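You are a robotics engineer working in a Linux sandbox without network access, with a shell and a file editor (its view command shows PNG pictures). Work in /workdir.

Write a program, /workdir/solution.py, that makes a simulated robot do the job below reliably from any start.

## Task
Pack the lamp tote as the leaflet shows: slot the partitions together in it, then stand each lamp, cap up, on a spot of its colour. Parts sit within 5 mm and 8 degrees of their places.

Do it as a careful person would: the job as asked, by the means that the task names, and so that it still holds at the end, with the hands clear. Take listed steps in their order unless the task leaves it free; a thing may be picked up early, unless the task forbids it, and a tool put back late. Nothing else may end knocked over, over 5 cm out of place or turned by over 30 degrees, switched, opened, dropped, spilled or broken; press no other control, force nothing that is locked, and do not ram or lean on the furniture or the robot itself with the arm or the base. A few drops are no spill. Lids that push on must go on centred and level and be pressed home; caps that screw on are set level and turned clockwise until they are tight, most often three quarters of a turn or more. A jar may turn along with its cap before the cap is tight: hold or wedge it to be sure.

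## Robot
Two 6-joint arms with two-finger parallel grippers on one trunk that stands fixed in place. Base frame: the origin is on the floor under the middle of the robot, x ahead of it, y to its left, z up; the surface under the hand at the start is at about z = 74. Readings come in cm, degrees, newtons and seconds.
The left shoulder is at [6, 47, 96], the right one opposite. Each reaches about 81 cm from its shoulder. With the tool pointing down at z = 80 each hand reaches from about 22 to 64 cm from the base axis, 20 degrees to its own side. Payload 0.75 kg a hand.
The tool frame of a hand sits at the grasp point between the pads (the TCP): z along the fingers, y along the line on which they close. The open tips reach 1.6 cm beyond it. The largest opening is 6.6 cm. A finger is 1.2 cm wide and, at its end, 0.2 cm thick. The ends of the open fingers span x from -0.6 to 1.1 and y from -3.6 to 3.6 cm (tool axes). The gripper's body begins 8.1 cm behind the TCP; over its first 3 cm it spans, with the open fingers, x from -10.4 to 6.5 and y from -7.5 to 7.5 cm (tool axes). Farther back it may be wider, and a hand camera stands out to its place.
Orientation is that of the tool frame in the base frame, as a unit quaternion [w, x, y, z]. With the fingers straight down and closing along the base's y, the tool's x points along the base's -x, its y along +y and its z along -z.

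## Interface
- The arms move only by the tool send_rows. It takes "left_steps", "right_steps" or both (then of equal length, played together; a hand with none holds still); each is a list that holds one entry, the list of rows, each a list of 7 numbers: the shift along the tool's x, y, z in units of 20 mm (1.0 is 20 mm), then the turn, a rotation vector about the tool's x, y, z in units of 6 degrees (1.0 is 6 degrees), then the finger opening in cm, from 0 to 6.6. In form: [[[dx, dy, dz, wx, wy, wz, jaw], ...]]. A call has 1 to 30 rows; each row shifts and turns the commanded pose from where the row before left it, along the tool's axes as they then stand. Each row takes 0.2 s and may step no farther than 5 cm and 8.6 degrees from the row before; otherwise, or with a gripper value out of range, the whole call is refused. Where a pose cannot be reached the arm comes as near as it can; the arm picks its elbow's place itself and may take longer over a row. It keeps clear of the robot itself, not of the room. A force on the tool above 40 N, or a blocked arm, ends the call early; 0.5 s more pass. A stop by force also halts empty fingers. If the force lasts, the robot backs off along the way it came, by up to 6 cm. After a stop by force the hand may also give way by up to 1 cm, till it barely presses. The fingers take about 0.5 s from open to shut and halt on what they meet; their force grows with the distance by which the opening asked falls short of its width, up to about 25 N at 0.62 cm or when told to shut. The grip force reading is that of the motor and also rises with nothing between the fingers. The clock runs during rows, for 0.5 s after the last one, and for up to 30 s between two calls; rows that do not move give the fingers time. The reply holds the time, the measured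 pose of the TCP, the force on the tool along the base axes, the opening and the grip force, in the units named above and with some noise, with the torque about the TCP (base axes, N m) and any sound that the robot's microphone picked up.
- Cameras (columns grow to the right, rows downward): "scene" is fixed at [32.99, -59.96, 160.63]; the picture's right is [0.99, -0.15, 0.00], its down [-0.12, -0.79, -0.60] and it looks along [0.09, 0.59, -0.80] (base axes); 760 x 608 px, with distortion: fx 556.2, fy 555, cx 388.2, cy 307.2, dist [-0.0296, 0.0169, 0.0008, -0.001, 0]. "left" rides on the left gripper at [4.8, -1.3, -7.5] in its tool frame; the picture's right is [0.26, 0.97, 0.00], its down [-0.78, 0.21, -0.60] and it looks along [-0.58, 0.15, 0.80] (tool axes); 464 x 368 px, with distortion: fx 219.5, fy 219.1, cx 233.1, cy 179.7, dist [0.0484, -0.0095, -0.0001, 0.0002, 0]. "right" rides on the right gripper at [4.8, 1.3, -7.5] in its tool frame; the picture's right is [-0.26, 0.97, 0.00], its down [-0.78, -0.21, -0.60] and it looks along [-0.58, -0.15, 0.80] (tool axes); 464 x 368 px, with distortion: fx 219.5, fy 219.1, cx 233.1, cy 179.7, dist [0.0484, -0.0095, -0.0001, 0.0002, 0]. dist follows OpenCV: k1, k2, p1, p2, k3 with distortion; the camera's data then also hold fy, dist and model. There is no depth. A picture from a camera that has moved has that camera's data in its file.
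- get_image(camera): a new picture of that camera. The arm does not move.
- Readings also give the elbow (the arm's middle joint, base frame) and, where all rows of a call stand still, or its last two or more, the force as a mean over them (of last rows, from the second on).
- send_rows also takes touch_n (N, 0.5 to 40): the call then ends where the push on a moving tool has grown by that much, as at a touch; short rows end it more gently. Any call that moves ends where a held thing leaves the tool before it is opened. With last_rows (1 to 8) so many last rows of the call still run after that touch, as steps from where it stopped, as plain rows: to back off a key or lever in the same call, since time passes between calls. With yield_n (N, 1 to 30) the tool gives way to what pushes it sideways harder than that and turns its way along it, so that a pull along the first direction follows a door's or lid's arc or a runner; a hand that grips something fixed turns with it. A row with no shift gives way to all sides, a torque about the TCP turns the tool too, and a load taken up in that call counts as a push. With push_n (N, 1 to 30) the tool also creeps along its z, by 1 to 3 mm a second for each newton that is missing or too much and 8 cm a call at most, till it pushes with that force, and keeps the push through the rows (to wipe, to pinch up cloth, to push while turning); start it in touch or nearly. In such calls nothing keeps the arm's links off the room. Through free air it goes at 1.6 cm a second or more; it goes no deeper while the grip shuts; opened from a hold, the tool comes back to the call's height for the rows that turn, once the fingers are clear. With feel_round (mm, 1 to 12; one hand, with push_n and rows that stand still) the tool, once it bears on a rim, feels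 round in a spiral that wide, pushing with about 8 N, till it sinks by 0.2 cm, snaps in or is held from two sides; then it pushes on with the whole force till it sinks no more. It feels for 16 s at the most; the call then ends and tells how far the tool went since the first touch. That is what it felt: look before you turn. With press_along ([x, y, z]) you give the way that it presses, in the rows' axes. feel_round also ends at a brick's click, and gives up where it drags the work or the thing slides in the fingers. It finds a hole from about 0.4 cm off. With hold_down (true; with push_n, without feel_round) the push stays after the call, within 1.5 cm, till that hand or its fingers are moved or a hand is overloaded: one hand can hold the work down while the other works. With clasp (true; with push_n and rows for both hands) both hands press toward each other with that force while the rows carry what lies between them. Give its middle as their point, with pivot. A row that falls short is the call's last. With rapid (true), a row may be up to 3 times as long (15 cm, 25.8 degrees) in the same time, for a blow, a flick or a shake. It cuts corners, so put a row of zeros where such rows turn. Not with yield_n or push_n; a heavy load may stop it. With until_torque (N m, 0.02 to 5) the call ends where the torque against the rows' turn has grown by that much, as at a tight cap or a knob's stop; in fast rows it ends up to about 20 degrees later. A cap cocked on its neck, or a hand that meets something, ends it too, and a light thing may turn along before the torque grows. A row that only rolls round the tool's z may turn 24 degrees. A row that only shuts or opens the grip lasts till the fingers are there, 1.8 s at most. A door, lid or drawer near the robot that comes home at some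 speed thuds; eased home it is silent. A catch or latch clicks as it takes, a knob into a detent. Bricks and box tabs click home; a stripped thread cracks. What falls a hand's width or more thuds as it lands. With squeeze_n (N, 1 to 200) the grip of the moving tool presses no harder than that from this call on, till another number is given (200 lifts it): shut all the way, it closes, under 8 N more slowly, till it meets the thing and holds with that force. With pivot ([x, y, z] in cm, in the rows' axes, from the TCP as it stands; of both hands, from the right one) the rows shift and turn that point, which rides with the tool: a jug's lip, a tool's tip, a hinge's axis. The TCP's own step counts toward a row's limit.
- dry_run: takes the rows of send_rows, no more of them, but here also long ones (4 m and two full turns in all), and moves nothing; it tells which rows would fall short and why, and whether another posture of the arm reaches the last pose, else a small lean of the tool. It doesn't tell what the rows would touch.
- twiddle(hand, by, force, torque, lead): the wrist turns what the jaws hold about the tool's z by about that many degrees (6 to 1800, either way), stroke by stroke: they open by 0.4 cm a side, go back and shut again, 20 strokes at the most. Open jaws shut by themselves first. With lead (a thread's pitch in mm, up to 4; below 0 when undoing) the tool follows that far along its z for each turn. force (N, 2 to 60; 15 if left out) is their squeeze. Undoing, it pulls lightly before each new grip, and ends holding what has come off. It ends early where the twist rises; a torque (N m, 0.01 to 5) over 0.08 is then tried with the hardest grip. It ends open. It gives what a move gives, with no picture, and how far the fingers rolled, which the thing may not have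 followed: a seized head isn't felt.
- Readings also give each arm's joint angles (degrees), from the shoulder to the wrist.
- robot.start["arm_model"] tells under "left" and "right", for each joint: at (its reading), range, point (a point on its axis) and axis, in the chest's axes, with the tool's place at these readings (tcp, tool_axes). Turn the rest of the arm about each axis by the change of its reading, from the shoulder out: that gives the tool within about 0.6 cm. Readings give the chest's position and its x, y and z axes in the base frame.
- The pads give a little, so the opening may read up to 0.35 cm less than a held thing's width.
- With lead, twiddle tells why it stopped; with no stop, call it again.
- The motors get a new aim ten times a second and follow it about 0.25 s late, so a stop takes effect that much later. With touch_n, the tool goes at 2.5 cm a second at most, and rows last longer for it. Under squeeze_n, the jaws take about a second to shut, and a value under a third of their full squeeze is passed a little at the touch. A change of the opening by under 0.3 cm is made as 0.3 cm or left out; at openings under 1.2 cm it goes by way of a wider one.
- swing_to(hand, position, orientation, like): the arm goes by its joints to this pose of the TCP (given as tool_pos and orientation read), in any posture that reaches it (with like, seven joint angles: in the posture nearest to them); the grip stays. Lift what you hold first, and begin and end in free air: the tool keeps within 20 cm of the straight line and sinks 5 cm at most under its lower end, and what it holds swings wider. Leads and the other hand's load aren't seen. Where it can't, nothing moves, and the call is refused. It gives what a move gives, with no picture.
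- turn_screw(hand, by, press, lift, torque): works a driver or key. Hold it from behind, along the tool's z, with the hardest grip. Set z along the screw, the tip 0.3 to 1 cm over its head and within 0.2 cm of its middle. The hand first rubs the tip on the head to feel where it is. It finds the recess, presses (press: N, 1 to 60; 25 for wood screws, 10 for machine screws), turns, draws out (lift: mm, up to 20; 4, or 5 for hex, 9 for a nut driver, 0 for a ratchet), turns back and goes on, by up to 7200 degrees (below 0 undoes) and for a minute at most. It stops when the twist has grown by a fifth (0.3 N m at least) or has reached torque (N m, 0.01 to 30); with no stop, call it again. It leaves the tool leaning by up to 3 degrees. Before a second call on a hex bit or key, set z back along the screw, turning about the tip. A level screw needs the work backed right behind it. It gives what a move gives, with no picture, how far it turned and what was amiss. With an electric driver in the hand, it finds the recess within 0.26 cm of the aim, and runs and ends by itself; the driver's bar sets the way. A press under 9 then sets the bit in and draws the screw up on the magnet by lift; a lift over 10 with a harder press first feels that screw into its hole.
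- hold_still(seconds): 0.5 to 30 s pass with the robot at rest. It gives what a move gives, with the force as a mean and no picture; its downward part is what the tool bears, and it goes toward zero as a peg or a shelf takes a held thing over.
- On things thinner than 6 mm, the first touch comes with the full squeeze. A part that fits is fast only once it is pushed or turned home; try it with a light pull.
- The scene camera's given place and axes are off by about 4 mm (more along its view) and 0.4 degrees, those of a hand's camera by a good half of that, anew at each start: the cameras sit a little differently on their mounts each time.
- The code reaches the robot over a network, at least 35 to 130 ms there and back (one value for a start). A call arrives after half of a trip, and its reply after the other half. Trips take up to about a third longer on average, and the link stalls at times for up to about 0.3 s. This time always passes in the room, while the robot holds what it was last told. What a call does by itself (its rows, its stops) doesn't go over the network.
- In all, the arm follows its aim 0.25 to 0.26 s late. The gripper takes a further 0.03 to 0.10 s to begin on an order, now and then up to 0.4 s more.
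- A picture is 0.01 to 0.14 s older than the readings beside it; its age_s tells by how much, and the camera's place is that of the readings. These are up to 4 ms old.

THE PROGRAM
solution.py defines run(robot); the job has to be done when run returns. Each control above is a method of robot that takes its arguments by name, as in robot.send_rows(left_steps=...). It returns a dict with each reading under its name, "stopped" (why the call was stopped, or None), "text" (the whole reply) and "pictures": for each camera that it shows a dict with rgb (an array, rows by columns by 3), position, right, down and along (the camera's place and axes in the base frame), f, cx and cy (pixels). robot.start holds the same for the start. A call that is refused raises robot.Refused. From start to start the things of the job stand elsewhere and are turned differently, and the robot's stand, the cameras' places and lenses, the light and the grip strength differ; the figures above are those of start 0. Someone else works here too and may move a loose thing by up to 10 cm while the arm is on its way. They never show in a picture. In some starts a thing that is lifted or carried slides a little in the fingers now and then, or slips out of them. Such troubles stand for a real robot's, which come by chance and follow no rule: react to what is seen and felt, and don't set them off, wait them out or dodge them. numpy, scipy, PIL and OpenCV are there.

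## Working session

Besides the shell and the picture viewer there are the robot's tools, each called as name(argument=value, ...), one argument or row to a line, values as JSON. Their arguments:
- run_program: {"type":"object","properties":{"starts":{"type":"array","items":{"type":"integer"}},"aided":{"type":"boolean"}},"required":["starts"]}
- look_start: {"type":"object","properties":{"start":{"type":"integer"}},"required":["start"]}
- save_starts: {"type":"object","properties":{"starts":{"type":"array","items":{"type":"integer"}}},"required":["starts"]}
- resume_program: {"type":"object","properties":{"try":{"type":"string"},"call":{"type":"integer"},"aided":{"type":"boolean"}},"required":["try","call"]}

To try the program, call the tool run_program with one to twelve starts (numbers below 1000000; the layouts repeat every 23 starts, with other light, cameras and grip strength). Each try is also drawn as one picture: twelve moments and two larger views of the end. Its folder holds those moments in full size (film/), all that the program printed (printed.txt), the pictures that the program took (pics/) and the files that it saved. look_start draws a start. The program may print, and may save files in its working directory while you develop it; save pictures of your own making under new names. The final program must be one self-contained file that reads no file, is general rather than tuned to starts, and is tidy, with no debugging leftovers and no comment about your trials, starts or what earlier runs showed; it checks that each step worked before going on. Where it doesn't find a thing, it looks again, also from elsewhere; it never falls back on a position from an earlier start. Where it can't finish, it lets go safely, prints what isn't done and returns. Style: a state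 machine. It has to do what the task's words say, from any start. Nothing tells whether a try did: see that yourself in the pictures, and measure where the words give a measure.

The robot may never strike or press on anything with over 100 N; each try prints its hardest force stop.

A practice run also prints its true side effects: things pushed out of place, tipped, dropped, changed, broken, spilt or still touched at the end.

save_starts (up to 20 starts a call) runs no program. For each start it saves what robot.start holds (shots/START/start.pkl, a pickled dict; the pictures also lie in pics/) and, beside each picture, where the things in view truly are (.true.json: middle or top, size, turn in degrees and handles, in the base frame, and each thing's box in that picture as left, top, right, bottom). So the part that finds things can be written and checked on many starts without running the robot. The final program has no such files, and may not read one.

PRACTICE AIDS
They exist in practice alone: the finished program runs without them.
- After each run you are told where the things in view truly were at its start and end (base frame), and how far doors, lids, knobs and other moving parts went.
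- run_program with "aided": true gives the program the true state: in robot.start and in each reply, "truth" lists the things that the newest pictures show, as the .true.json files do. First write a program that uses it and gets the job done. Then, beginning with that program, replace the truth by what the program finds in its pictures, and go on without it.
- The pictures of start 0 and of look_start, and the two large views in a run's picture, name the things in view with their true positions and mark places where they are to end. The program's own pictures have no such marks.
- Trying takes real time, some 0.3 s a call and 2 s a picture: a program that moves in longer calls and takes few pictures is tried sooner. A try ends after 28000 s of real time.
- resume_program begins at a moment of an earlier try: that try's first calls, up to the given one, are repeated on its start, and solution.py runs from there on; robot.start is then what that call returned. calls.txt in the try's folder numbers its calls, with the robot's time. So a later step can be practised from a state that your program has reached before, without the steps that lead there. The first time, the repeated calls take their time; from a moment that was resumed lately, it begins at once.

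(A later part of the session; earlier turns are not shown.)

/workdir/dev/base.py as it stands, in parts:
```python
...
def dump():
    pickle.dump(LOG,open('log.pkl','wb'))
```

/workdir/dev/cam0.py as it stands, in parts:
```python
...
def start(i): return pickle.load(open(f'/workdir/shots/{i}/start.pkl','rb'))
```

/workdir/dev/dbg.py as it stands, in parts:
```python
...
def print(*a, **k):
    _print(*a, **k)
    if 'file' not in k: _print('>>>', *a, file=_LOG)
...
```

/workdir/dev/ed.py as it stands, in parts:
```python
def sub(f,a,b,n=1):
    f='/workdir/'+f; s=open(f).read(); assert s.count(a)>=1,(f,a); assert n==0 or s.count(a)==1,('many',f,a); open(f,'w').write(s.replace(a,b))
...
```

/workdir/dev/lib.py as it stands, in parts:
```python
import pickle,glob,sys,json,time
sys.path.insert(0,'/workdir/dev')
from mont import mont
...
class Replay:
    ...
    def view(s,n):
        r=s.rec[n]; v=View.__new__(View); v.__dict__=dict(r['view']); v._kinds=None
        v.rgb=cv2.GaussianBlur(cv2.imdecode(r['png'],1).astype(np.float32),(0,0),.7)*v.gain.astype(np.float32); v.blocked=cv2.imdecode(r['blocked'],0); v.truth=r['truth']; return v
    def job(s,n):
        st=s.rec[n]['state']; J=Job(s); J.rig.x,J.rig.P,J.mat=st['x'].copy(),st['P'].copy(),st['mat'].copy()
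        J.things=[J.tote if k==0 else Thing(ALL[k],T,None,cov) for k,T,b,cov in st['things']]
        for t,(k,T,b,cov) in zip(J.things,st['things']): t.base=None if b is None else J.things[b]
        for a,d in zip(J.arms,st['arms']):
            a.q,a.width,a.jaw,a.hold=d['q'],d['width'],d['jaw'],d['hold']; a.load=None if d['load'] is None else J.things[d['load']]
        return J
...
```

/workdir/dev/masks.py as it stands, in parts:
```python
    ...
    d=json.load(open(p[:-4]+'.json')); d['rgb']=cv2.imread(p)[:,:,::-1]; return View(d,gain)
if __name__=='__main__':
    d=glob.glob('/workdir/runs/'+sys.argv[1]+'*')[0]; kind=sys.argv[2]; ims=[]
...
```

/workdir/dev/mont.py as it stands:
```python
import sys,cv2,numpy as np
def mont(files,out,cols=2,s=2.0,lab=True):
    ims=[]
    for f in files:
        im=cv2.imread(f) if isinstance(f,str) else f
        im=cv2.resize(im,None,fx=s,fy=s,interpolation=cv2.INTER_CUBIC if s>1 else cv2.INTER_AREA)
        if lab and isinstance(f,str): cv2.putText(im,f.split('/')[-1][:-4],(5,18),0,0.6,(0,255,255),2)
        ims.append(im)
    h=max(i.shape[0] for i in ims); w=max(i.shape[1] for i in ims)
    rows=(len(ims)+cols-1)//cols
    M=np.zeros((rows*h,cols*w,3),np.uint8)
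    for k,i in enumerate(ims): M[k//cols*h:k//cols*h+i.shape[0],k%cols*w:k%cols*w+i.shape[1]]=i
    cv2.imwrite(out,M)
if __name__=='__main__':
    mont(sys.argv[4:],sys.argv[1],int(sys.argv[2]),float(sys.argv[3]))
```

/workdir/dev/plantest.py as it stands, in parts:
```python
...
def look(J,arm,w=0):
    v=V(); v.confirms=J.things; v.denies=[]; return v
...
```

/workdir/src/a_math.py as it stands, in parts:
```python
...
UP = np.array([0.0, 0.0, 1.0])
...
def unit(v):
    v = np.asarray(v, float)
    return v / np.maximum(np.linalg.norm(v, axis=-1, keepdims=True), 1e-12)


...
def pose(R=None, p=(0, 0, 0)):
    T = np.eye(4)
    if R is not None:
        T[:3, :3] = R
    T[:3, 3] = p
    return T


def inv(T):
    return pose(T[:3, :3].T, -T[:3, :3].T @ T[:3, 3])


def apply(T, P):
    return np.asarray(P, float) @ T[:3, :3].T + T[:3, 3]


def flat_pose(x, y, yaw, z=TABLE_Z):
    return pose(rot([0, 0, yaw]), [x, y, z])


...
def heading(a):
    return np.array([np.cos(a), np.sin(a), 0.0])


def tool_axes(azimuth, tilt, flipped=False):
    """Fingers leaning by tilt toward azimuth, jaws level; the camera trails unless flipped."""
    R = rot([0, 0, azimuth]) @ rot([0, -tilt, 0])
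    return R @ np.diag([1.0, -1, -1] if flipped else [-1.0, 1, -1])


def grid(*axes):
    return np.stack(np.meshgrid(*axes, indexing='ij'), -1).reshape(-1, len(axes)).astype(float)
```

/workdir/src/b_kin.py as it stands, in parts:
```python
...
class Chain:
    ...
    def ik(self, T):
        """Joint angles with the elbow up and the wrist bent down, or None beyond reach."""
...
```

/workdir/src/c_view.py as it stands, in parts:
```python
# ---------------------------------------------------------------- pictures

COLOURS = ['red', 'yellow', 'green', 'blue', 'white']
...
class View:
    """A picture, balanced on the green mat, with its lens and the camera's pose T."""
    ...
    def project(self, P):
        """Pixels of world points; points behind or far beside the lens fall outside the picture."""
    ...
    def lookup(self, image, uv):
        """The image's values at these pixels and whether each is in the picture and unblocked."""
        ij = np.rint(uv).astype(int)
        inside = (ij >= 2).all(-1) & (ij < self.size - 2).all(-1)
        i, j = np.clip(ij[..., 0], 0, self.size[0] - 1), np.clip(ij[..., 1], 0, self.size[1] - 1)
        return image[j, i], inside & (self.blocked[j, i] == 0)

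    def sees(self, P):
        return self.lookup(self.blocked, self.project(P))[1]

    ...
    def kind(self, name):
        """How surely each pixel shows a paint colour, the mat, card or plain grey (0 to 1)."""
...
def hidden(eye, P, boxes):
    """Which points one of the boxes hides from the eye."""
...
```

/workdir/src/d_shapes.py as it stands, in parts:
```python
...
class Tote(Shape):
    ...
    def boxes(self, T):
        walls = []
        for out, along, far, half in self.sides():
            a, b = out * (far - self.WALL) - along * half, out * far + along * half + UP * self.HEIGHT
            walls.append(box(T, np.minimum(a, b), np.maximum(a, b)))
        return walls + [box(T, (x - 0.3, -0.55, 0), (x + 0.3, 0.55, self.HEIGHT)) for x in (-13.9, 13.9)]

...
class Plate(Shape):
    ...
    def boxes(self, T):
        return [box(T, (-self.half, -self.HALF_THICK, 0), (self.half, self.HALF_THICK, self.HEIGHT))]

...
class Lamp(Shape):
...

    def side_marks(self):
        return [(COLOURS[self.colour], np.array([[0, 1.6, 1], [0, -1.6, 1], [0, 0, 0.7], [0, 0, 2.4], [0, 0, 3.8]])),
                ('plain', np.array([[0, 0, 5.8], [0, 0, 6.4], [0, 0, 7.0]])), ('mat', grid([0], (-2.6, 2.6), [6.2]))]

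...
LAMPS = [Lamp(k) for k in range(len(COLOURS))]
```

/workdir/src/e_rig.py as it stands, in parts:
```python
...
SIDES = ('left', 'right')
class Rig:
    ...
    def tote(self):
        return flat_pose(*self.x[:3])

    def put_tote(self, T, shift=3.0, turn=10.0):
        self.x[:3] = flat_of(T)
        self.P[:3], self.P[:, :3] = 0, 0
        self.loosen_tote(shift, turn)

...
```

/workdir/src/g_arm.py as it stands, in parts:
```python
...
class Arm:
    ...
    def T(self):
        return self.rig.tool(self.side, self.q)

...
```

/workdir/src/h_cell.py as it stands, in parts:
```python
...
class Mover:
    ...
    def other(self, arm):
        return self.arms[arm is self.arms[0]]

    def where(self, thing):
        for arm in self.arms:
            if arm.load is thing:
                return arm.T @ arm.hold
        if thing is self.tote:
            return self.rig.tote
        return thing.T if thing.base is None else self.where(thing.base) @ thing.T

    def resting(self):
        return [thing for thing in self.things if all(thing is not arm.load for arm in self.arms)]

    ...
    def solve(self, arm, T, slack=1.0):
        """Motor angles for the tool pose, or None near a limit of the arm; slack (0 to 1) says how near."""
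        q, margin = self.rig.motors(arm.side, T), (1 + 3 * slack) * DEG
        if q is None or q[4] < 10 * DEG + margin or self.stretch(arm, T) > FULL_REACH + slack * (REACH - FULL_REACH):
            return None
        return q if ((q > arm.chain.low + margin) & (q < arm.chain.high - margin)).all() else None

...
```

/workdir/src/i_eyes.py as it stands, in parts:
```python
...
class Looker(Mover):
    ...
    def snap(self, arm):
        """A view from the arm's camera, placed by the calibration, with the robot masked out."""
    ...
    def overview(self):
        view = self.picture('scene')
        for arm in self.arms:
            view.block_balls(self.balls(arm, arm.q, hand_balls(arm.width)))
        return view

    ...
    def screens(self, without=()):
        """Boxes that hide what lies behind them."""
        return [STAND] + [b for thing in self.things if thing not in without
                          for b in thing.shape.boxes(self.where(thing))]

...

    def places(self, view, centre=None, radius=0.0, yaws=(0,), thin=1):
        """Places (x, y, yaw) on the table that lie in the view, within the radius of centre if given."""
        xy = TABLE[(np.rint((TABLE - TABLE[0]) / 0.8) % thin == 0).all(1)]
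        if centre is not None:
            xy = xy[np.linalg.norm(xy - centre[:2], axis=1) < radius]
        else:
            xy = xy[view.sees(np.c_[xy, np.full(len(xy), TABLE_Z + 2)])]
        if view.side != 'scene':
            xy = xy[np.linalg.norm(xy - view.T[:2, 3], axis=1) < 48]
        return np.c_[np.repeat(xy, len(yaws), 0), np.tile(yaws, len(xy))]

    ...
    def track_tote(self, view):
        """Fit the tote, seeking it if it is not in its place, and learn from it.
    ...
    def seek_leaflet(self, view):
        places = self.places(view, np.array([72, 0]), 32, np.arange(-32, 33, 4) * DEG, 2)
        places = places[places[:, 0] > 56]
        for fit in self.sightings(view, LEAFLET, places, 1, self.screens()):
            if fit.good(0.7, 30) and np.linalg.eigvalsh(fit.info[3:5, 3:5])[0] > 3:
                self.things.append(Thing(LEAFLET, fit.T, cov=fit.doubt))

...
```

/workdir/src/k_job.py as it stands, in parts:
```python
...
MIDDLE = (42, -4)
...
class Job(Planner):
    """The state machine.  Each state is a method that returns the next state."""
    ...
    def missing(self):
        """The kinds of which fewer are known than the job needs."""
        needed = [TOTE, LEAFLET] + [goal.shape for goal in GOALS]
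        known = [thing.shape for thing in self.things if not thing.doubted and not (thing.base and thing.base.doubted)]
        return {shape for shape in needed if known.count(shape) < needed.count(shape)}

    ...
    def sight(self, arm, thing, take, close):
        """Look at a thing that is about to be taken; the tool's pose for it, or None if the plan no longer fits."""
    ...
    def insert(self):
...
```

run_program(
  starts=[1000,1011],
  aided=true,
)

```text
start 1000: the program ran to its end; ended at 190 s after 85 calls; force stops 0; side effects: none; picture: runs/024_start1000/film.png
truly, at the start (base frame, cm): grey lamp tote middle [50.7, -16.6, 76.7], turned -88.0 degrees; long partition middle [65.1, -16.9, 77.3], turned -114.0 degrees; short partition middle [52.4, -36.4, 77.3], turned 2.0 degrees; short partition middle [52.5, -40.4, 77.3], turned 2.0 degrees; short partition middle [52.7, -44.3, 77.3], turned 2.0 degrees; short partition middle [52.8, -48.3, 77.3], turned 2.0 degrees; red reflector lamp middle [37.8, 1.1, 77.8], turned -76.0 degrees; red reflector lamp middle [33.1, -28.7, 77.8], turned 146.0 degrees; yellow reflector lamp middle [47.4, 14.5, 77.8], turned 38.0 degrees; yellow reflector lamp middle [38.2, 27.9, 77.8], turned 171.0 degrees; green reflector lamp middle [68.0, -38.4, 77.8], turned -131.0 degrees; green reflector lamp middle [65.6, 16.4, 77.8], turned 146.0 degrees; blue reflector lamp middle [34.2, -11.6, 77.8], turned 123.0 degrees; blue reflector lamp middle [37.7, -40.8, 77.8], turned 82.0 degrees; white reflector lamp middle [64.7, 26.2, 77.8], turned -49.0 degrees; white reflector lamp middle [35.0, 13.3, 77.8], turned -87.0 degrees
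truly, at the end (base frame, cm): grey lamp tote middle [50.8, -16.5, 76.7], turned -88.0 degrees; long partition middle [50.9, -16.5, 76.9], turned -88.0 degrees; short partition middle [52.4, -36.4, 77.3], turned 2.0 degrees; short partition middle [52.5, -40.4, 77.3], turned 2.0 degrees; short partition middle [52.7, -44.3, 77.3], turned 2.0 degrees; short partition middle [52.8, -48.3, 77.3], turned 2.0 degrees; red reflector lamp middle [37.8, 1.1, 77.8], turned -76.0 degrees; red reflector lamp middle [33.1, -28.7, 77.8], turned 146.0 degrees; yellow reflector lamp middle [47.4, 14.5, 77.8], turned 38.0 degrees; yellow reflector lamp middle [38.2, 27.9, 77.8], turned 171.0 degrees; green reflector lamp middle [68.0, -38.4, 77.8], turned -131.0 degrees; green reflector lamp middle [65.6, 16.4, 77.8], turned 146.0 degrees; blue reflector lamp middle [34.2, -11.6, 77.8], turned 123.0 degrees; blue reflector lamp middle [37.7, -40.8, 77.8], turned 82.0 degrees; white reflector lamp middle [64.7, 26.2, 77.8], turned -49.0 degrees; white reflector lamp middle [35.0, 13.3, 77.8], turned -87.0 degrees
Not done: short partition, short partition, short partition, short partition, red lamp, red lamp, yellow lamp, yellow lamp, green lamp, green lamp, blue lamp, blue lamp, white lamp, white lamp
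calls 85 pics 35 clock 189.6 cpu 9

start 1011: the program ran to its end; ended at 242 s after 106 calls; force stops 0; side effects: none; picture: runs/024_start1011/film.png
truly, at the start (base frame, cm): grey lamp tote middle [47.7, -5.8, 76.7], turned -90.0 degrees; long partition middle [62.5, -1.3, 77.3], turned -72.0 degrees; short partition middle [48.1, -36.2, 77.3], turned 32.0 degrees; short partition middle [50.2, -39.6, 77.3], turned 32.0 degrees; short partition middle [52.3, -43.0, 77.3], turned 32.0 degrees; short partition middle [54.4, -46.4, 77.3], turned 32.0 degrees; red reflector lamp middle [48.4, 34.1, 77.8], turned -175.0 degrees; red reflector lamp middle [38.6, -25.7, 77.8], turned -126.0 degrees; yellow reflector lamp middle [50.5, 25.6, 77.8], turned -27.0 degrees; yellow reflector lamp middle [35.8, 1.6, 77.8], turned 4.0 degrees; green reflector lamp middle [64.1, -19.8, 77.8], turned 89.0 degrees; green reflector lamp middle [38.8, 19.8, 77.8], turned -54.0 degrees; blue reflector lamp middle [53.4, 16.0, 77.8], turned -93.0 degrees; blue reflector lamp middle [36.0, -17.6, 77.8], turned 77.0 degrees; white reflector lamp middle [61.7, 29.9, 77.8], turned 84.0 degrees; white reflector lamp middle [32.0, -9.6, 77.8], turned 73.0 degrees
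truly, at the end (base frame, cm): grey lamp tote middle [47.7, -6.0, 76.7], turned -90.0 degrees; long partition middle [47.7, -6.1, 76.9], turned -90.0 degrees; short partition middle [48.1, -36.2, 77.3], turned 32.0 degrees; short partition middle [50.2, -39.6, 77.3], turned 32.0 degrees; short partition middle [52.3, -43.0, 77.3], turned 32.0 degrees; short partition middle [54.4, -46.4, 77.3], turned 32.0 degrees; red reflector lamp middle [48.4, 34.1, 77.8], turned -175.0 degrees; red reflector lamp middle [38.6, -25.7, 77.8], turned -126.0 degrees; yellow reflector lamp middle [50.5, 25.6, 77.8], turned -27.0 degrees; yellow reflector lamp middle [35.8, 1.6, 77.8], turned 4.0 degrees; green reflector lamp middle [64.1, -19.8, 77.8], turned 89.0 degrees; green reflector lamp middle [38.8, 19.8, 77.8], turned -54.0 degrees; blue reflector lamp middle [53.4, 16.0, 77.8], turned -93.0 degrees; blue reflector lamp middle [36.0, -17.6, 77.8], turned 77.0 degrees; white reflector lamp middle [61.7, 29.9, 77.8], turned 84.0 degrees; white reflector lamp middle [32.0, -9.6, 77.8], turned 73.0 degrees
Trouble in insert: the long partition does not go in
Not done: short partition, short partition, short partition, short partition, red lamp, red lamp, yellow lamp, yellow lamp, green lamp, green lamp, blue lamp, blue lamp, white lamp, white lamp
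calls 106 pics 41 clock 242.3 cpu 12
```

```bash
cd /workdir && cat runs/024_start1000/log.txt | head -60; cat > dev/off.py <<'EOF'
"""offline replay of the pictures of a run without debug data"""
import sys; sys.path.insert(0,'/workdir/dev')
from lib import *
class Off:
    class Refused(Exception): pass
    def __init__(s,start,d): s.start=pickle.load(open(start,'rb')); s.d=d; s.files=sorted(glob.glob(d+'/pics/*.png'))[3:]
    def load(s,p):
        d=json.load(open(p[:-4]+'.json')); d['rgb']=cv2.imread(p)[:,:,::-1]; s.pic=d
    def get_image(s,camera): return {'pictures':{camera:s.pic}}
def goto(J,R,p):
    R.load(p); side=p.split('_')[-1][:-4]
    if side=='scene': return None
    arm=J.arms[SIDES.index(side)]
    arm.q=arm.chain.ik(View(R.pic).T@inv(J.rig.seats[side])); return arm
if __name__=='__main__':
    R=Off('/workdir/runs/024_start1000/start.pkl','/workdir/runs/023_start1000'); J=Job(R)
    J.rig.put_tote(flat_pose(*MIDDLE,0))
    for k,p in enumerate(R.files[:40]):
        arm=goto(J,R,p)
        if arm is None: 
            if k==0: J.seek_leaflet(J.overview())
            continue
        o=J.other(arm); side=np.sign(o.chain.shoulder[1]); o.q=J.solve(o,pose(tool_axes(0,0),[34,50*side,102]))
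        if k<=14: print(p[-14:],J.track_tote(J.snap(arm)),J.rig.tote[:2,3])
        else:
            v=J.look(arm,k>28); print(p[-14:],[t.shape.name[:6] for t in v.confirms],'denies',[t.shape.name[:6] for t in v.denies],[(t.shape.name[:3],t.T[:2,3].round(1).tolist()) for t in J.things if t.shape is LAMPS[1]],[s.name for s in J.missing()])
EOF
python dev/off.py
```

```text
CALIBRATE t=0 call=0 cpu=0
   v1 right tote False 66/226
   v2 right tote False 51/104
   v3 right tote True 345/356 [0.61 0.57 0.   0.   0.   0.02] jumps 0 est-true [ 0.27 -0.07  0.  ] dyaw -0.1 tilt 0.0/0
   v4 right tote True 377/379 [ 0.07 -0.29 -0.13  0.08 -0.11  0.03] jumps 0 est-true [ 0.22 -0.2   0.  ] dyaw -0.3 tilt 0.0/0
   v5 right tote True 315/357 [-0.18  0.05  0.02 -0.07 -0.07 -0.01] jumps 0 est-true [ 0.24 -0.17  0.  ] dyaw -0.5 tilt 0.0/0
   v6 right tote True 376/388 [ 0.08 -0.05 -0.04  0.08  0.02  0.01] jumps 0 est-true [ 0.29 -0.13  0.  ] dyaw -0.4 tilt 0.0/0
   v7 right tote True 332/356 [-0.01 -0.02  0.02 -0.    0.02  0.03] jumps 0 est-true [ 0.28 -0.14  0.  ] dyaw -0.4 tilt 0.0/0
   v8 right tote True 419/421 [-0.02 -0.08  0.05 -0.   -0.02  0.02] jumps 0 est-true [ 0.27 -0.14  0.  ] dyaw -0.4 tilt 0.0/0
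   v9 right tote True 379/417 [-0.   -0.18  0.03  0.02 -0.03 -0.02] jumps 0 est-true [ 0.25 -0.13  0.  ] dyaw -0.4 tilt 0.0/0
   v10 left tote True 394/419 [ 0.39 -1.05  0.94 -0.06 -0.07 -0.59] jumps 0 est-true [-0.02  0.15  0.  ] dyaw 0.1 tilt 0.0/0
   v11 left tote True 338/358 [-0.07 -0.23  0.39  0.06  0.05  0.12] jumps 0 est-true [-0.06  0.2   0.  ] dyaw 0.1 tilt 0.0/0
   v12 left tote True 383/413 [-0.03 -0.03 -0.02  0.04 -0.   -0.01] jumps 0 est-true [-0.05  0.18  0.  ] dyaw 0.1 tilt 0.0/0
   v13 left tote True 337/357 [-0.02 -0.08  0.15  0.01 -0.01  0.01] jumps 0 est-true [-0.06  0.18  0.  ] dyaw 0.2 tilt 0.0/0
   v14 left tote True 384/412 [-0.   -0.02 -0.02  0.04 -0.01 -0.03] jumps 0 est-true [-0.05  0.17  0.  ] dyaw 0.2 tilt 0.0/0
   v15 left tote True 337/358 [-0.01 -0.04  0.07  0.01  0.01 -0.  ] jumps 0 est-true [-0.06  0.17  0.  ] dyaw 0.2 tilt 0.0/0
   v16 left tote True 340/361 [-0.01 -0.06  0.01  0.01 -0.01  0.  ] jumps 0 est-true [-0.06  0.17  0.  ] dyaw 0.2 tilt 0.0/0
SURVEY t=106 call=43 cpu=3
   v17 left tote None 0/0
   v17 confirms ['yellow', 'yellow'] missing ['red lamp', 'short partition', 'green lamp', 'blue lamp', 'long partition', 'white lamp']
   v18 right tote True 225/253 [ 0.03 -0.04 -0.01 -0.05  0.06  0.01] jumps 0 est-true [-0.09  0.19  0.  ] dyaw 0.1 tilt 0.0/0
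   v18 confirms ['narrow', 'wide h', 'red la', 'green ', 'blue l'] missing ['white lamp', 'red lamp', 'green lamp', 'blue lamp']
   v19 right tote True 171/171 [-0.03 -0.    0.01 -0.01  0.02 -0.01] jumps 0 est-true [-0.08  0.2   0.  ] dyaw 0.1 tilt 0.0/0
   v19 confirms ['narrow', 'wide h', 'green '] missing ['white lamp', 'red lamp', 'green lamp', 'blue lamp']
   v20 left tote None 0/0
   v20 confirms ['green ', 'white '] missing ['white lamp', 'red lamp', 'blue lamp']
   v21 left tote True 110/111 [ 0.04 -0.07  0.13  0.05  0.17  0.01] jumps 0 est-true [-0.06  0.2   0.  ] dyaw 0.0 tilt 0.0/0
   v21 confirms ['yellow', 'green ', 'red la', 'white '] missing ['blue lamp']
   v22 right tote True 178/179 [-0.01 -0.05  0.04  0.04 -0.02  0.  ] jumps 0 est-true [-0.06  0.2   0.  ] dyaw 0.0 tilt 0.0/0
   v22 confirms ['yellow', 'yellow', 'red la', 'red la', 'white ', 'blue l'] missing []
CHOOSE t=135 call=55 cpu=6
FETCH t=135 call=55 cpu=7 long partition [ 65.08 -16.59  74.8 ] right x -5.4 z 3.5 tilt 20 flip 0 lean 0 cost 0.22 goal [0. 0.]
   v23 right tote True 96/103 [ 0.02 -0.03 -0.16 -0.03 -0.01  0.  ] jumps 0 est-true [-0.06  0.2   0.  ] dyaw 0.0 tilt 0.0/0
   v23 confirms ['narrow'] missing []
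   v24 right tote True 71/75 [ 0.01 -0.06 -0.26 -0.05 -0.   -0.  ] jumps 0 est-true [-0.08  0.19  0.  ] dyaw 0.0 tilt 0.0/0
   v24 confirms ['narrow'] missing []
   settle 0.18 -> 0.18 in 0
   settle 0.07 -> 0.07 in 0
   grip right (0, 200) width 0.21 force 33.1
CARRY t=153 call=62 cpu=7
INSERT t=153 call=62 cpu=7 right x -5.4 z 3.4 tilt 20 flip 0 lean 0 cost 0.18
   v25 left tote True 247/314 [-0.02 -0.05  0.12  0.05  0.01 -0.  ] jumps 0 est-true [-0.08  0.19  0.  ] dyaw 0.0 tilt 0.0/0
   v26 right tote True 148/158 [ 0.01 -0.04 -0.04 -0.   -0.01  0.01] jumps 0 est-true [-0.09  0.19  0.  ] dyaw 0.0 tilt 0.0/0
   v[25, 26] load True 152/181 slid [ 0.06  4.91  0.29  0.06  0.04 -0.05] w 0.21 est-true [-0.02  0.2   0.04] dyaw -0.2 tilt 4.9/5
   settle 0.27 -> 0.03 in 3
   lower True off [ 0.28  0.06 -0.06 -0.16  0.09 -0.11] F [-2.8, -0.8, 2.0]
   v27 left tote True 166/173 [-0.01 -0.06  0.07  0.01 -0.01 -0.01] jumps 0 est-true [-0.08  0.19  0.  ] dyaw 0.1 tilt 0.0/0
   v28 right tote True 135/142 [-0.01 -0.04 -0.1  -0.02 -0.   -0.01] jumps 0 est-true [-0.1   0.19  0.  ] dyaw 0.0 tilt 0.0/0
   v[27, 28] load True 150/183 slid [-0.35 -0.58 -0.24  0.07 -0.02  0.09] w 0.21 est-true [-0.12  0.11 -0.07] dyaw 0.3 tilt 1.5/2
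   lower True off [ 0.41 -0.03 -0.15 -0.1   0.16 -0.11] F [1.1, 0.9, -6.4]
   lower True off [ 0.2   0.1   0.02 -0.05  0.09 -0.13] F [2.6, 1.3, 3.5]
   v29 left tote True 153/170 [-0.02 -0.04  0.19  0.1   0.02  0.  ] jumps 0 est-true [-0.12  0.11  0.  ] dyaw 0.2 tilt 0.0/0
   v30 right tote True 128/137 [ 0.   -0.05 -0.04  0.02  0.04 -0.01] jumps 0 est-true [-0.11  0.13  0.  ] dyaw 0.1 tilt 0.0/0
   v[29, 30] load True 152/179 slid [-0.18  0.19  0.02 -0.03 -0.   -0.06] w 0.21 est-true [-0.02  0.12  0.07] dyaw 0.0 tilt 0.3/0
   lower True off [ 0.22  0.16  0.04 -0.05  0.08 -0.03] F [6.2, 1.6, 3.9]
   lower True off [ 0.11 -0.14 -0.04  0.03  0.03  0.1 ] F [-1.6, -1.3, 5.4]
   v31 left tote True 141/178 [-0.    0.01  0.07  0.04 -0.02 -0.01] jumps 0 est-true [-0.08  0.12  0.  ] dyaw 0.2 tilt 0.0/0
   v32 right tote True 76/77 [-0.02 -0.01 -0.03 -0.01  0.01 -0.  ] jumps 0 est-true [-0.09  0.13  0.  ] dyaw 0.1 tilt 0.0/0
   v[31, 32] load True 154/161 slid [-0.02 -0.13 -0.12  0.01  0.01 -0.09] w 0.21 est-true [-0.12  0.05  0.12] dyaw 0.1 tilt 0.3/0
   grip right (1.8000000000000003,) width 1.81 force 0.1
/009_right.png True [ 50.759 -16.495]
/013_right.png True [ 50.939 -16.775]
/017_right.png True [ 50.935 -16.777]
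/021_right.png True [ 50.934 -16.773]
/024_right.png True [ 50.948 -16.774]
/028_right.png True [ 50.959 -16.768]
/031_right.png True [ 50.99  -16.773]
s/036_left.png True [ 50.684 -16.425]
s/039_left.png True [ 50.653 -16.398]
s/041_left.png True [ 50.652 -16.407]
s/044_left.png True [ 50.644 -16.397]
s/046_left.png True [ 50.65  -16.412]
s/049_left.png True [ 50.65  -16.414]
s/051_left.png True [ 50.649 -16.414]
s/054_left.png ['red la', 'yellow'] denies [] [('yel', [47.3, 14.9])] ['red lamp', 'green lamp', 'short partition', 'yellow lamp', 'long partition', 'blue lamp', 'white lamp']
/056_right.png ['narrow', 'wide h', 'red la', 'green ', 'blue l'] denies [] [('yel', [47.3, 14.9])] ['green lamp', 'yellow lamp', 'blue lamp', 'white lamp']
/059_right.png ['narrow', 'wide h', 'green '] denies [] [('yel', [47.3, 14.9])] ['green lamp', 'yellow lamp', 'blue lamp', 'white lamp']
s/061_left.png ['green ', 'white '] denies [] [('yel', [47.3, 14.9])] ['white lamp', 'yellow lamp', 'blue lamp']
s/064_left.png ['yellow', 'green ', 'white ', 'red la', 'white '] denies [] [('yel', [47.3, 14.8])] ['yellow lamp', 'blue lamp']
/066_right.png ['red la', 'yellow', 'red la', 'red la', 'white ', 'blue l'] denies [] [('yel', [47.3, 14.8])] ['yellow lamp']
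s/069_left.png ['narrow'] denies ['leafle'] [('yel', [47.3, 14.8])] ['yellow lamp']
s/071_left.png ['red la', 'white '] denies [] [('yel', [47.3, 14.8])] ['yellow lamp']
/074_right.png ['red la', 'blue l', 'blue l'] denies [] [('yel', [47.3, 14.8])] ['yellow lamp']
s/076_left.png [] denies [] [('yel', [47.3, 14.8])] ['yellow lamp']
/079_right.png ['wide h', 'green ', 'blue l'] denies [] [('yel', [47.3, 14.8])] ['yellow lamp']
s/081_left.png [] denies [] [('yel', [47.3, 14.8])] ['yellow lamp']
/084_right.png ['wide h', 'blue l'] denies [] [('yel', [47.3, 14.8])] ['yellow lamp']
/086_right.png ['wide h', 'green '] denies [] [('yel', [47.3, 14.8])] ['yellow lamp']
s/089_left.png [] denies [] [('yel', [47.3, 14.8])] ['yellow lamp']
/091_right.png ['narrow', 'green ', 'white ', 'red la', 'white ', 'blue l'] denies ['leafle'] [('yel', [47.3, 14.8])] ['yellow lamp']
s/094_left.png ['red la', 'yellow', 'green ', 'white ', 'white '] denies [] [('yel', [47.2, 14.7])] ['yellow lamp']
s/098_left.png ['yellow', 'wide h', 'red la', 'blue l', 'red la', 'white ', 'blue l'] denies [] [('yel', [47.1, 14.7])] ['yellow lamp']
s/100_left.png ['yellow', 'narrow', 'green ', 'red la', 'white ', 'blue l'] denies ['leafle'] [('yel', [47.2, 14.7])] ['yellow lamp']
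/103_right.png ['yellow', 'narrow'] denies ['leafle'] [('yel', [47.1, 14.7])] ['yellow lamp']
s/105_left.png ['red la', 'yellow', 'narrow', 'green ', 'red la', 'white ', 'blue l'] denies [] [('yel', [47.2, 14.7])] ['yellow lamp']
/107_right.png ['red la', 'yellow', 'green ', 'red la', 'white ', 'blue l'] denies [] [('yel', [47.2, 14.8])] ['yellow lamp']
/110_right.png ['narrow', 'wide h', 'green ', 'blue l'] denies [] [('yel', [47.2, 14.8])] ['yellow lamp']
s/112_left.png ['red la', 'white ', 'white '] denies [] [('yel', [47.2, 14.8])] ['yellow lamp']
```

```bash
cd /workdir && cat dev/ed.py && python - <<'EOF'
import sys; sys.path.insert(0,'dev')
from ed import *
sub('src/d_shapes.py','''    def side_marks(self):''','''    def glass(self, eye):
        """Points of the glass that face an eye and are not behind the cap."""
        k, angle = grid(np.arange(60, 300, 34), np.arange(12) * np.pi / 6).T
        k, radial = k.astype(int), np.array([heading(a) for a in angle])
        P = radial * self.r[k, None] + np.outer(self.z[k], UP)
        facing = (unit(radial - np.outer(self.slope[k], UP)) * unit(eye - P)).sum(1) > 0.2
        return P[facing & ~hidden(eye, P, self.boxes(np.eye(4))[-1:])]

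    def side_marks(self):''')
sub('src/i_eyes.py','''    def places(self, view, centre''','''    def paints(self, view, T, screens):
        """How much of each colour the glass of a lamp in this pose shows; None if too little of it is in sight."""
        eye = view.T[:3, 3]
        P = apply(T, LAMPS[0].glass(apply(inv(T), eye)))
        uv = view.project(P[view.sees(P) & ~hidden(eye, P, screens)])
        return np.array([view.lookup(view.kind(name), uv)[0].mean() for name in COLOURS]) if len(uv) >= 5 else None

    def places(self, view, centre''')
EOF
cat > dev/paint.py <<'EOF'
import sys; sys.path.insert(0,'/workdir/dev')
from lib import *
import os
out=[]
for run in sys.argv[2:]:
    r=Replay(run)
    for n in range(14,len(r.rec),2):
        J=r.job(n); v=r.view(n)
        for t in J.resting():
            if t.shape.round and v.truth:
                T=J.where(t); c=apply(T,[0,0,3.85])
                ts=[x for x in v.truth if 'lamp' in x['name'] and 'tote' not in x['name'] and np.linalg.norm(c-x['centre'])<1.0]
                if not ts: continue
                p=J.paints(v,T,J.screens([t]))
                if p is not None: out.append((run,n,v.side,t.shape.colour,COLOURS.index(ts[0]['name'].split()[0]),t.base is not None,np.linalg.norm(c-v.T[:3,3]),p))
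pickle.dump(out,open('/workdir/tmp/paint_%s.pkl'%sys.argv[1],'wb'))
EOF
nproc; ls runs | grep -E '^0(19|21|22)' | xargs -n3 | awk '{print NR, $0}' | OMP_NUM_THREADS=1 xargs -P8 -L1 python dev/paint.py; ls tmp/paint_*
```

```text
def sub(f,a,b,n=1):
    f='/workdir/'+f; s=open(f).read(); assert s.count(a)>=1,(f,a); assert n==0 or s.count(a)==1,('many',f,a); open(f,'w').write(s.replace(a,b))
def between(f,a,b,new):
    f='/workdir/'+f; s=open(f).read(); i=s.index(a); j=s.index(b,i) if b else len(s); open(f,'w').write(s[:i]+new+s[j:])
2
tmp/paint_1.pkl
tmp/paint_2.pkl
tmp/paint_3.pkl
tmp/paint_4.pkl
tmp/paint_5.pkl
tmp/paint_6.pkl
tmp/paint_7.pkl
tmp/paint_8.pkl
```

```bash
cd /workdir && cat > dev/paint2.py <<'EOF'
import pickle,glob,numpy as np
np.set_printoptions(precision=2,suppress=True,linewidth=200)
D=[x for f in glob.glob('/workdir/tmp/paint_*.pkl') for x in pickle.load(open(f,'rb'))]
print(len(D),'wrong colour believed',[(x[0],x[1],x[3],x[4]) for x in D if x[3]!=x[4]][:20])
for tote in (False,True):
  for c in range(5):
    P=np.array([x[7] for x in D if x[5]==tote and x[4]==c]); o=np.delete(P,c,1).max(1)
    print('tote' if tote else 'table',c,len(P),'own pct',np.percentile(P[:,c],[0,0.5,2,10,50]),'other',np.percentile(o,[50,90,98,99.5,100]),'lost',(o>=P[:,c]).sum())
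for x in D:
    if not x[5] and x[7][x[4]]<0.4: print(x)
EOF
python dev/paint2.py | head -60
```

```text
5179 wrong colour believed []
table 0 320 own pct [0.   0.   0.32 0.62 0.85] other [0.   0.07 0.19 0.28 1.  ] lost 3
table 1 437 own pct [0.   0.   0.   0.63 0.91] other [0.   0.   0.03 0.04 0.23] lost 11
table 2 575 own pct [0.   0.   0.32 0.66 0.91] other [0.   0.   0.   0.06 0.2 ] lost 7
table 3 663 own pct [0.   0.   0.21 0.67 0.91] other [0.   0.02 0.12 0.22 0.29] lost 12
table 4 810 own pct [0.   0.   0.07 0.51 0.83] other [0. 0. 0. 0. 0.] lost 5
tote 0 636 own pct [0.   0.04 0.23 0.53 0.73] other [0.   0.06 0.18 0.33 0.37] lost 5
tote 1 611 own pct [0.   0.12 0.28 0.5  0.77] other [0.   0.01 0.14 0.2  0.4 ] lost 2
tote 2 551 own pct [0.   0.   0.   0.19 0.52] other [0.   0.04 0.1  0.17 0.29] lost 18
tote 3 403 own pct [0.   0.   0.08 0.22 0.57] other [0.   0.04 0.12 0.2  0.2 ] lost 6
tote 4 173 own pct [0.01 0.02 0.04 0.12 0.37] other [0. 0. 0. 0. 0.] lost 0
('022_start77', 20, 'right', 0, 0, False, np.float64(53.38726167995466), array([0.32, 0.  , 0.  , 0.  , 0.03], dtype=float32))
('022_start77', 46, 'right', 4, 4, False, np.float64(26.023183207013304), array([0.  , 0.  , 0.  , 0.  , 0.36], dtype=float32))
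('022_start77', 92, 'left', 4, 4, False, np.float64(23.496453143802363), array([0.  , 0.  , 0.  , 0.  , 0.07], dtype=float32))
('022_start78', 20, 'left', 4, 4, False, np.float64(41.702026589781795), array([0. , 0. , 0. , 0. , 0.3], dtype=float32))
('022_start78', 170, 'right', 4, 4, False, np.float64(49.9512651911891), array([0. , 0. , 0. , 0. , 0.1], dtype=float32))
('022_start81', 20, 'right', 4, 4, False, np.float64(46.02421694465449), array([0.  , 0.  , 0.  , 0.  , 0.28], dtype=float32))
('022_start81', 24, 'left', 2, 2, False, np.float64(37.01268451102325), array([0., 0., 0., 0., 0.], dtype=float32))
('022_start81', 26, 'left', 2, 2, False, np.float64(37.59555025465325), array([0. , 0. , 0.1, 0. , 0. ], dtype=float32))
('022_start81', 104, 'left', 3, 3, False, np.float64(24.34416162522298), array([0., 0., 0., 0., 0.], dtype=float32))
('019_start17', 22, 'right', 0, 0, False, np.float64(48.73363971432054), array([0., 0., 0., 0., 1.], dtype=float32))
('019_start17', 28, 'left', 0, 0, False, np.float64(56.10634745158651), array([0.34, 0.  , 0.  , 0.  , 0.06], dtype=float32))
('019_start17', 30, 'left', 0, 0, False, np.float64(56.09164885057899), array([0.32, 0.  , 0.  , 0.  , 0.  ], dtype=float32))
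('019_start17', 32, 'left', 0, 0, False, np.float64(56.07489529181764), array([0.33, 0.  , 0.  , 0.  , 0.  ], dtype=float32))
('019_start17', 64, 'right', 4, 4, False, np.float64(34.07081338886104), array([0.  , 0.  , 0.  , 0.  , 0.37], dtype=float32))
('019_start17', 86, 'right', 4, 4, False, np.float64(31.785740801543557), array([0.  , 0.  , 0.  , 0.  , 0.36], dtype=float32))
('019_start17', 96, 'right', 4, 4, False, np.float64(39.837151880707665), array([0.  , 0.  , 0.  , 0.  , 0.21], dtype=float32))
('019_start17', 106, 'left', 4, 4, False, np.float64(29.693488728406592), array([0.  , 0.  , 0.  , 0.  , 0.33], dtype=float32))
('019_start6', 24, 'left', 3, 3, False, np.float64(35.201480766990485), array([0.  , 0.  , 0.  , 0.29, 0.  ], dtype=float32))
('019_start6', 28, 'left', 1, 1, False, np.float64(55.466936072561744), array([0.  , 0.33, 0.  , 0.  , 0.  ], dtype=float32))
('019_start6', 56, 'right', 4, 4, False, np.float64(45.866186299736675), array([0.  , 0.  , 0.  , 0.  , 0.03], dtype=float32))
('019_start6', 58, 'right', 0, 0, False, np.float64(47.85377317757505), array([0.26, 0.  , 0.  , 0.  , 0.  ], dtype=float32))
('019_start6', 72, 'left', 2, 2, False, np.float64(38.14682941563947), array([0., 0., 0., 0., 0.], dtype=float32))
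('019_start6', 82, 'left', 0, 0, False, np.float64(39.62824574758488), array([0., 0., 0., 0., 0.], dtype=float32))
('019_start6', 104, 'left', 1, 1, False, np.float64(45.46582918698696), array([0., 0., 0., 0., 0.], dtype=float32))
('019_start6', 108, 'right', 4, 4, False, np.float64(48.98113601431823), array([0.  , 0.  , 0.  , 0.  , 0.25], dtype=float32))
('019_start6', 110, 'right', 4, 4, False, np.float64(40.50273956821658), array([0.  , 0.  , 0.  , 0.  , 0.36], dtype=float32))
('019_start6', 116, 'left', 3, 3, False, np.float64(25.91552206058431), array([0., 0., 0., 0., 0.], dtype=float32))
('019_start6', 146, 'right', 3, 3, False, np.float64(41.8085246341363), array([0.  , 0.  , 0.  , 0.18, 0.14], dtype=float32))
('021_start41', 126, 'right', 3, 3, False, np.float64(62.44906471103618), array([0.  , 0.  , 0.  , 0.38, 0.  ], dtype=float32))
('021_start41', 150, 'left', 4, 4, False, np.float64(33.44800450709211), array([0.  , 0.  , 0.  , 0.  , 0.05], dtype=float32))
('022_start88', 100, 'right', 4, 4, False, np.float64(23.567789887391644), array([0.  , 0.  , 0.  , 0.  , 0.08], dtype=float32))
('022_start88', 102, 'right', 4, 4, False, np.float64(23.553590526884047), array([0. , 0. , 0. , 0. , 0.1], dtype=float32))
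('022_start88', 104, 'right', 4, 4, False, np.float64(23.539825294260826), array([0.  , 0.  , 0.  , 0.  , 0.07], dtype=float32))
('022_start89', 90, 'right', 4, 4, False, np.float64(32.136199412251976), array([0. , 0. , 0. , 0. , 0.3], dtype=float32))
('022_start89', 100, 'right', 4, 4, False, np.float64(44.71979967732305), array([0.  , 0.  , 0.  , 0.  , 0.02], dtype=float32))
('022_start90', 18, 'left', 4, 4, False, np.float64(39.77917454508953), array([0. , 0. , 0. , 0. , 0.3], dtype=float32))
('022_start90', 18, 'left', 4, 4, False, np.float64(35.15532833378012), array([0.  , 0.  , 0.  , 0.  , 0.27], dtype=float32))
('022_start90', 34, 'left', 4, 4, False, np.float64(14.135393059239206), array([0.  , 0.  , 0.  , 0.  , 0.29], dtype=float32))
('022_start90', 90, 'right', 4, 4, False, np.float64(27.04654943375173), array([0.  , 0.  , 0.  , 0.  , 0.05], dtype=float32))
('022_start90', 116, 'left', 1, 1, False, np.float64(33.93697146428718), array([0., 0., 0., 0., 0.], dtype=float32))
('022_start90', 132, 'right', 4, 4, False, np.float64(19.498988063034528), array([0.  , 0.  , 0.  , 0.  , 0.04], dtype=float32))
('021_start45', 50, 'left', 3, 3, False, np.float64(39.81620268622355), array([0.  , 0.  , 0.  , 0.21, 0.01], dtype=float32))
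('021_start45', 70, 'left', 4, 4, False, np.float64(31.753309600228917), array([0., 0., 0., 0., 0.], dtype=float32))
('021_start45', 72, 'left', 4, 4, False, np.float64(31.821395238353706), array([0.  , 0.  , 0.  , 0.  , 0.02], dtype=float32))
('021_start45', 74, 'left', 4, 4, False, np.float64(31.862835445378895), array([0.  , 0.  , 0.  , 0.  , 0.13], dtype=float32))
('021_start45', 76, 'left', 4, 4, False, np.float64(31.918388035935482), array([0.  , 0.  , 0.  , 0.  , 0.13], dtype=float32))
('021_start45', 124, 'right', 3, 3, False, np.float64(30.4347857271159), array([0. , 0. , 0. , 0.4, 0. ], dtype=float32))
('021_start45', 156, 'left', 4, 4, False, np.float64(22.564926945184446), array([0.  , 0.  , 0.  , 0.  , 0.06], dtype=float32))
('021_start48', 20, 'right', 3, 3, False, np.float64(45.29962671614646), array([0., 0., 0., 0., 0.], dtype=float32))
```

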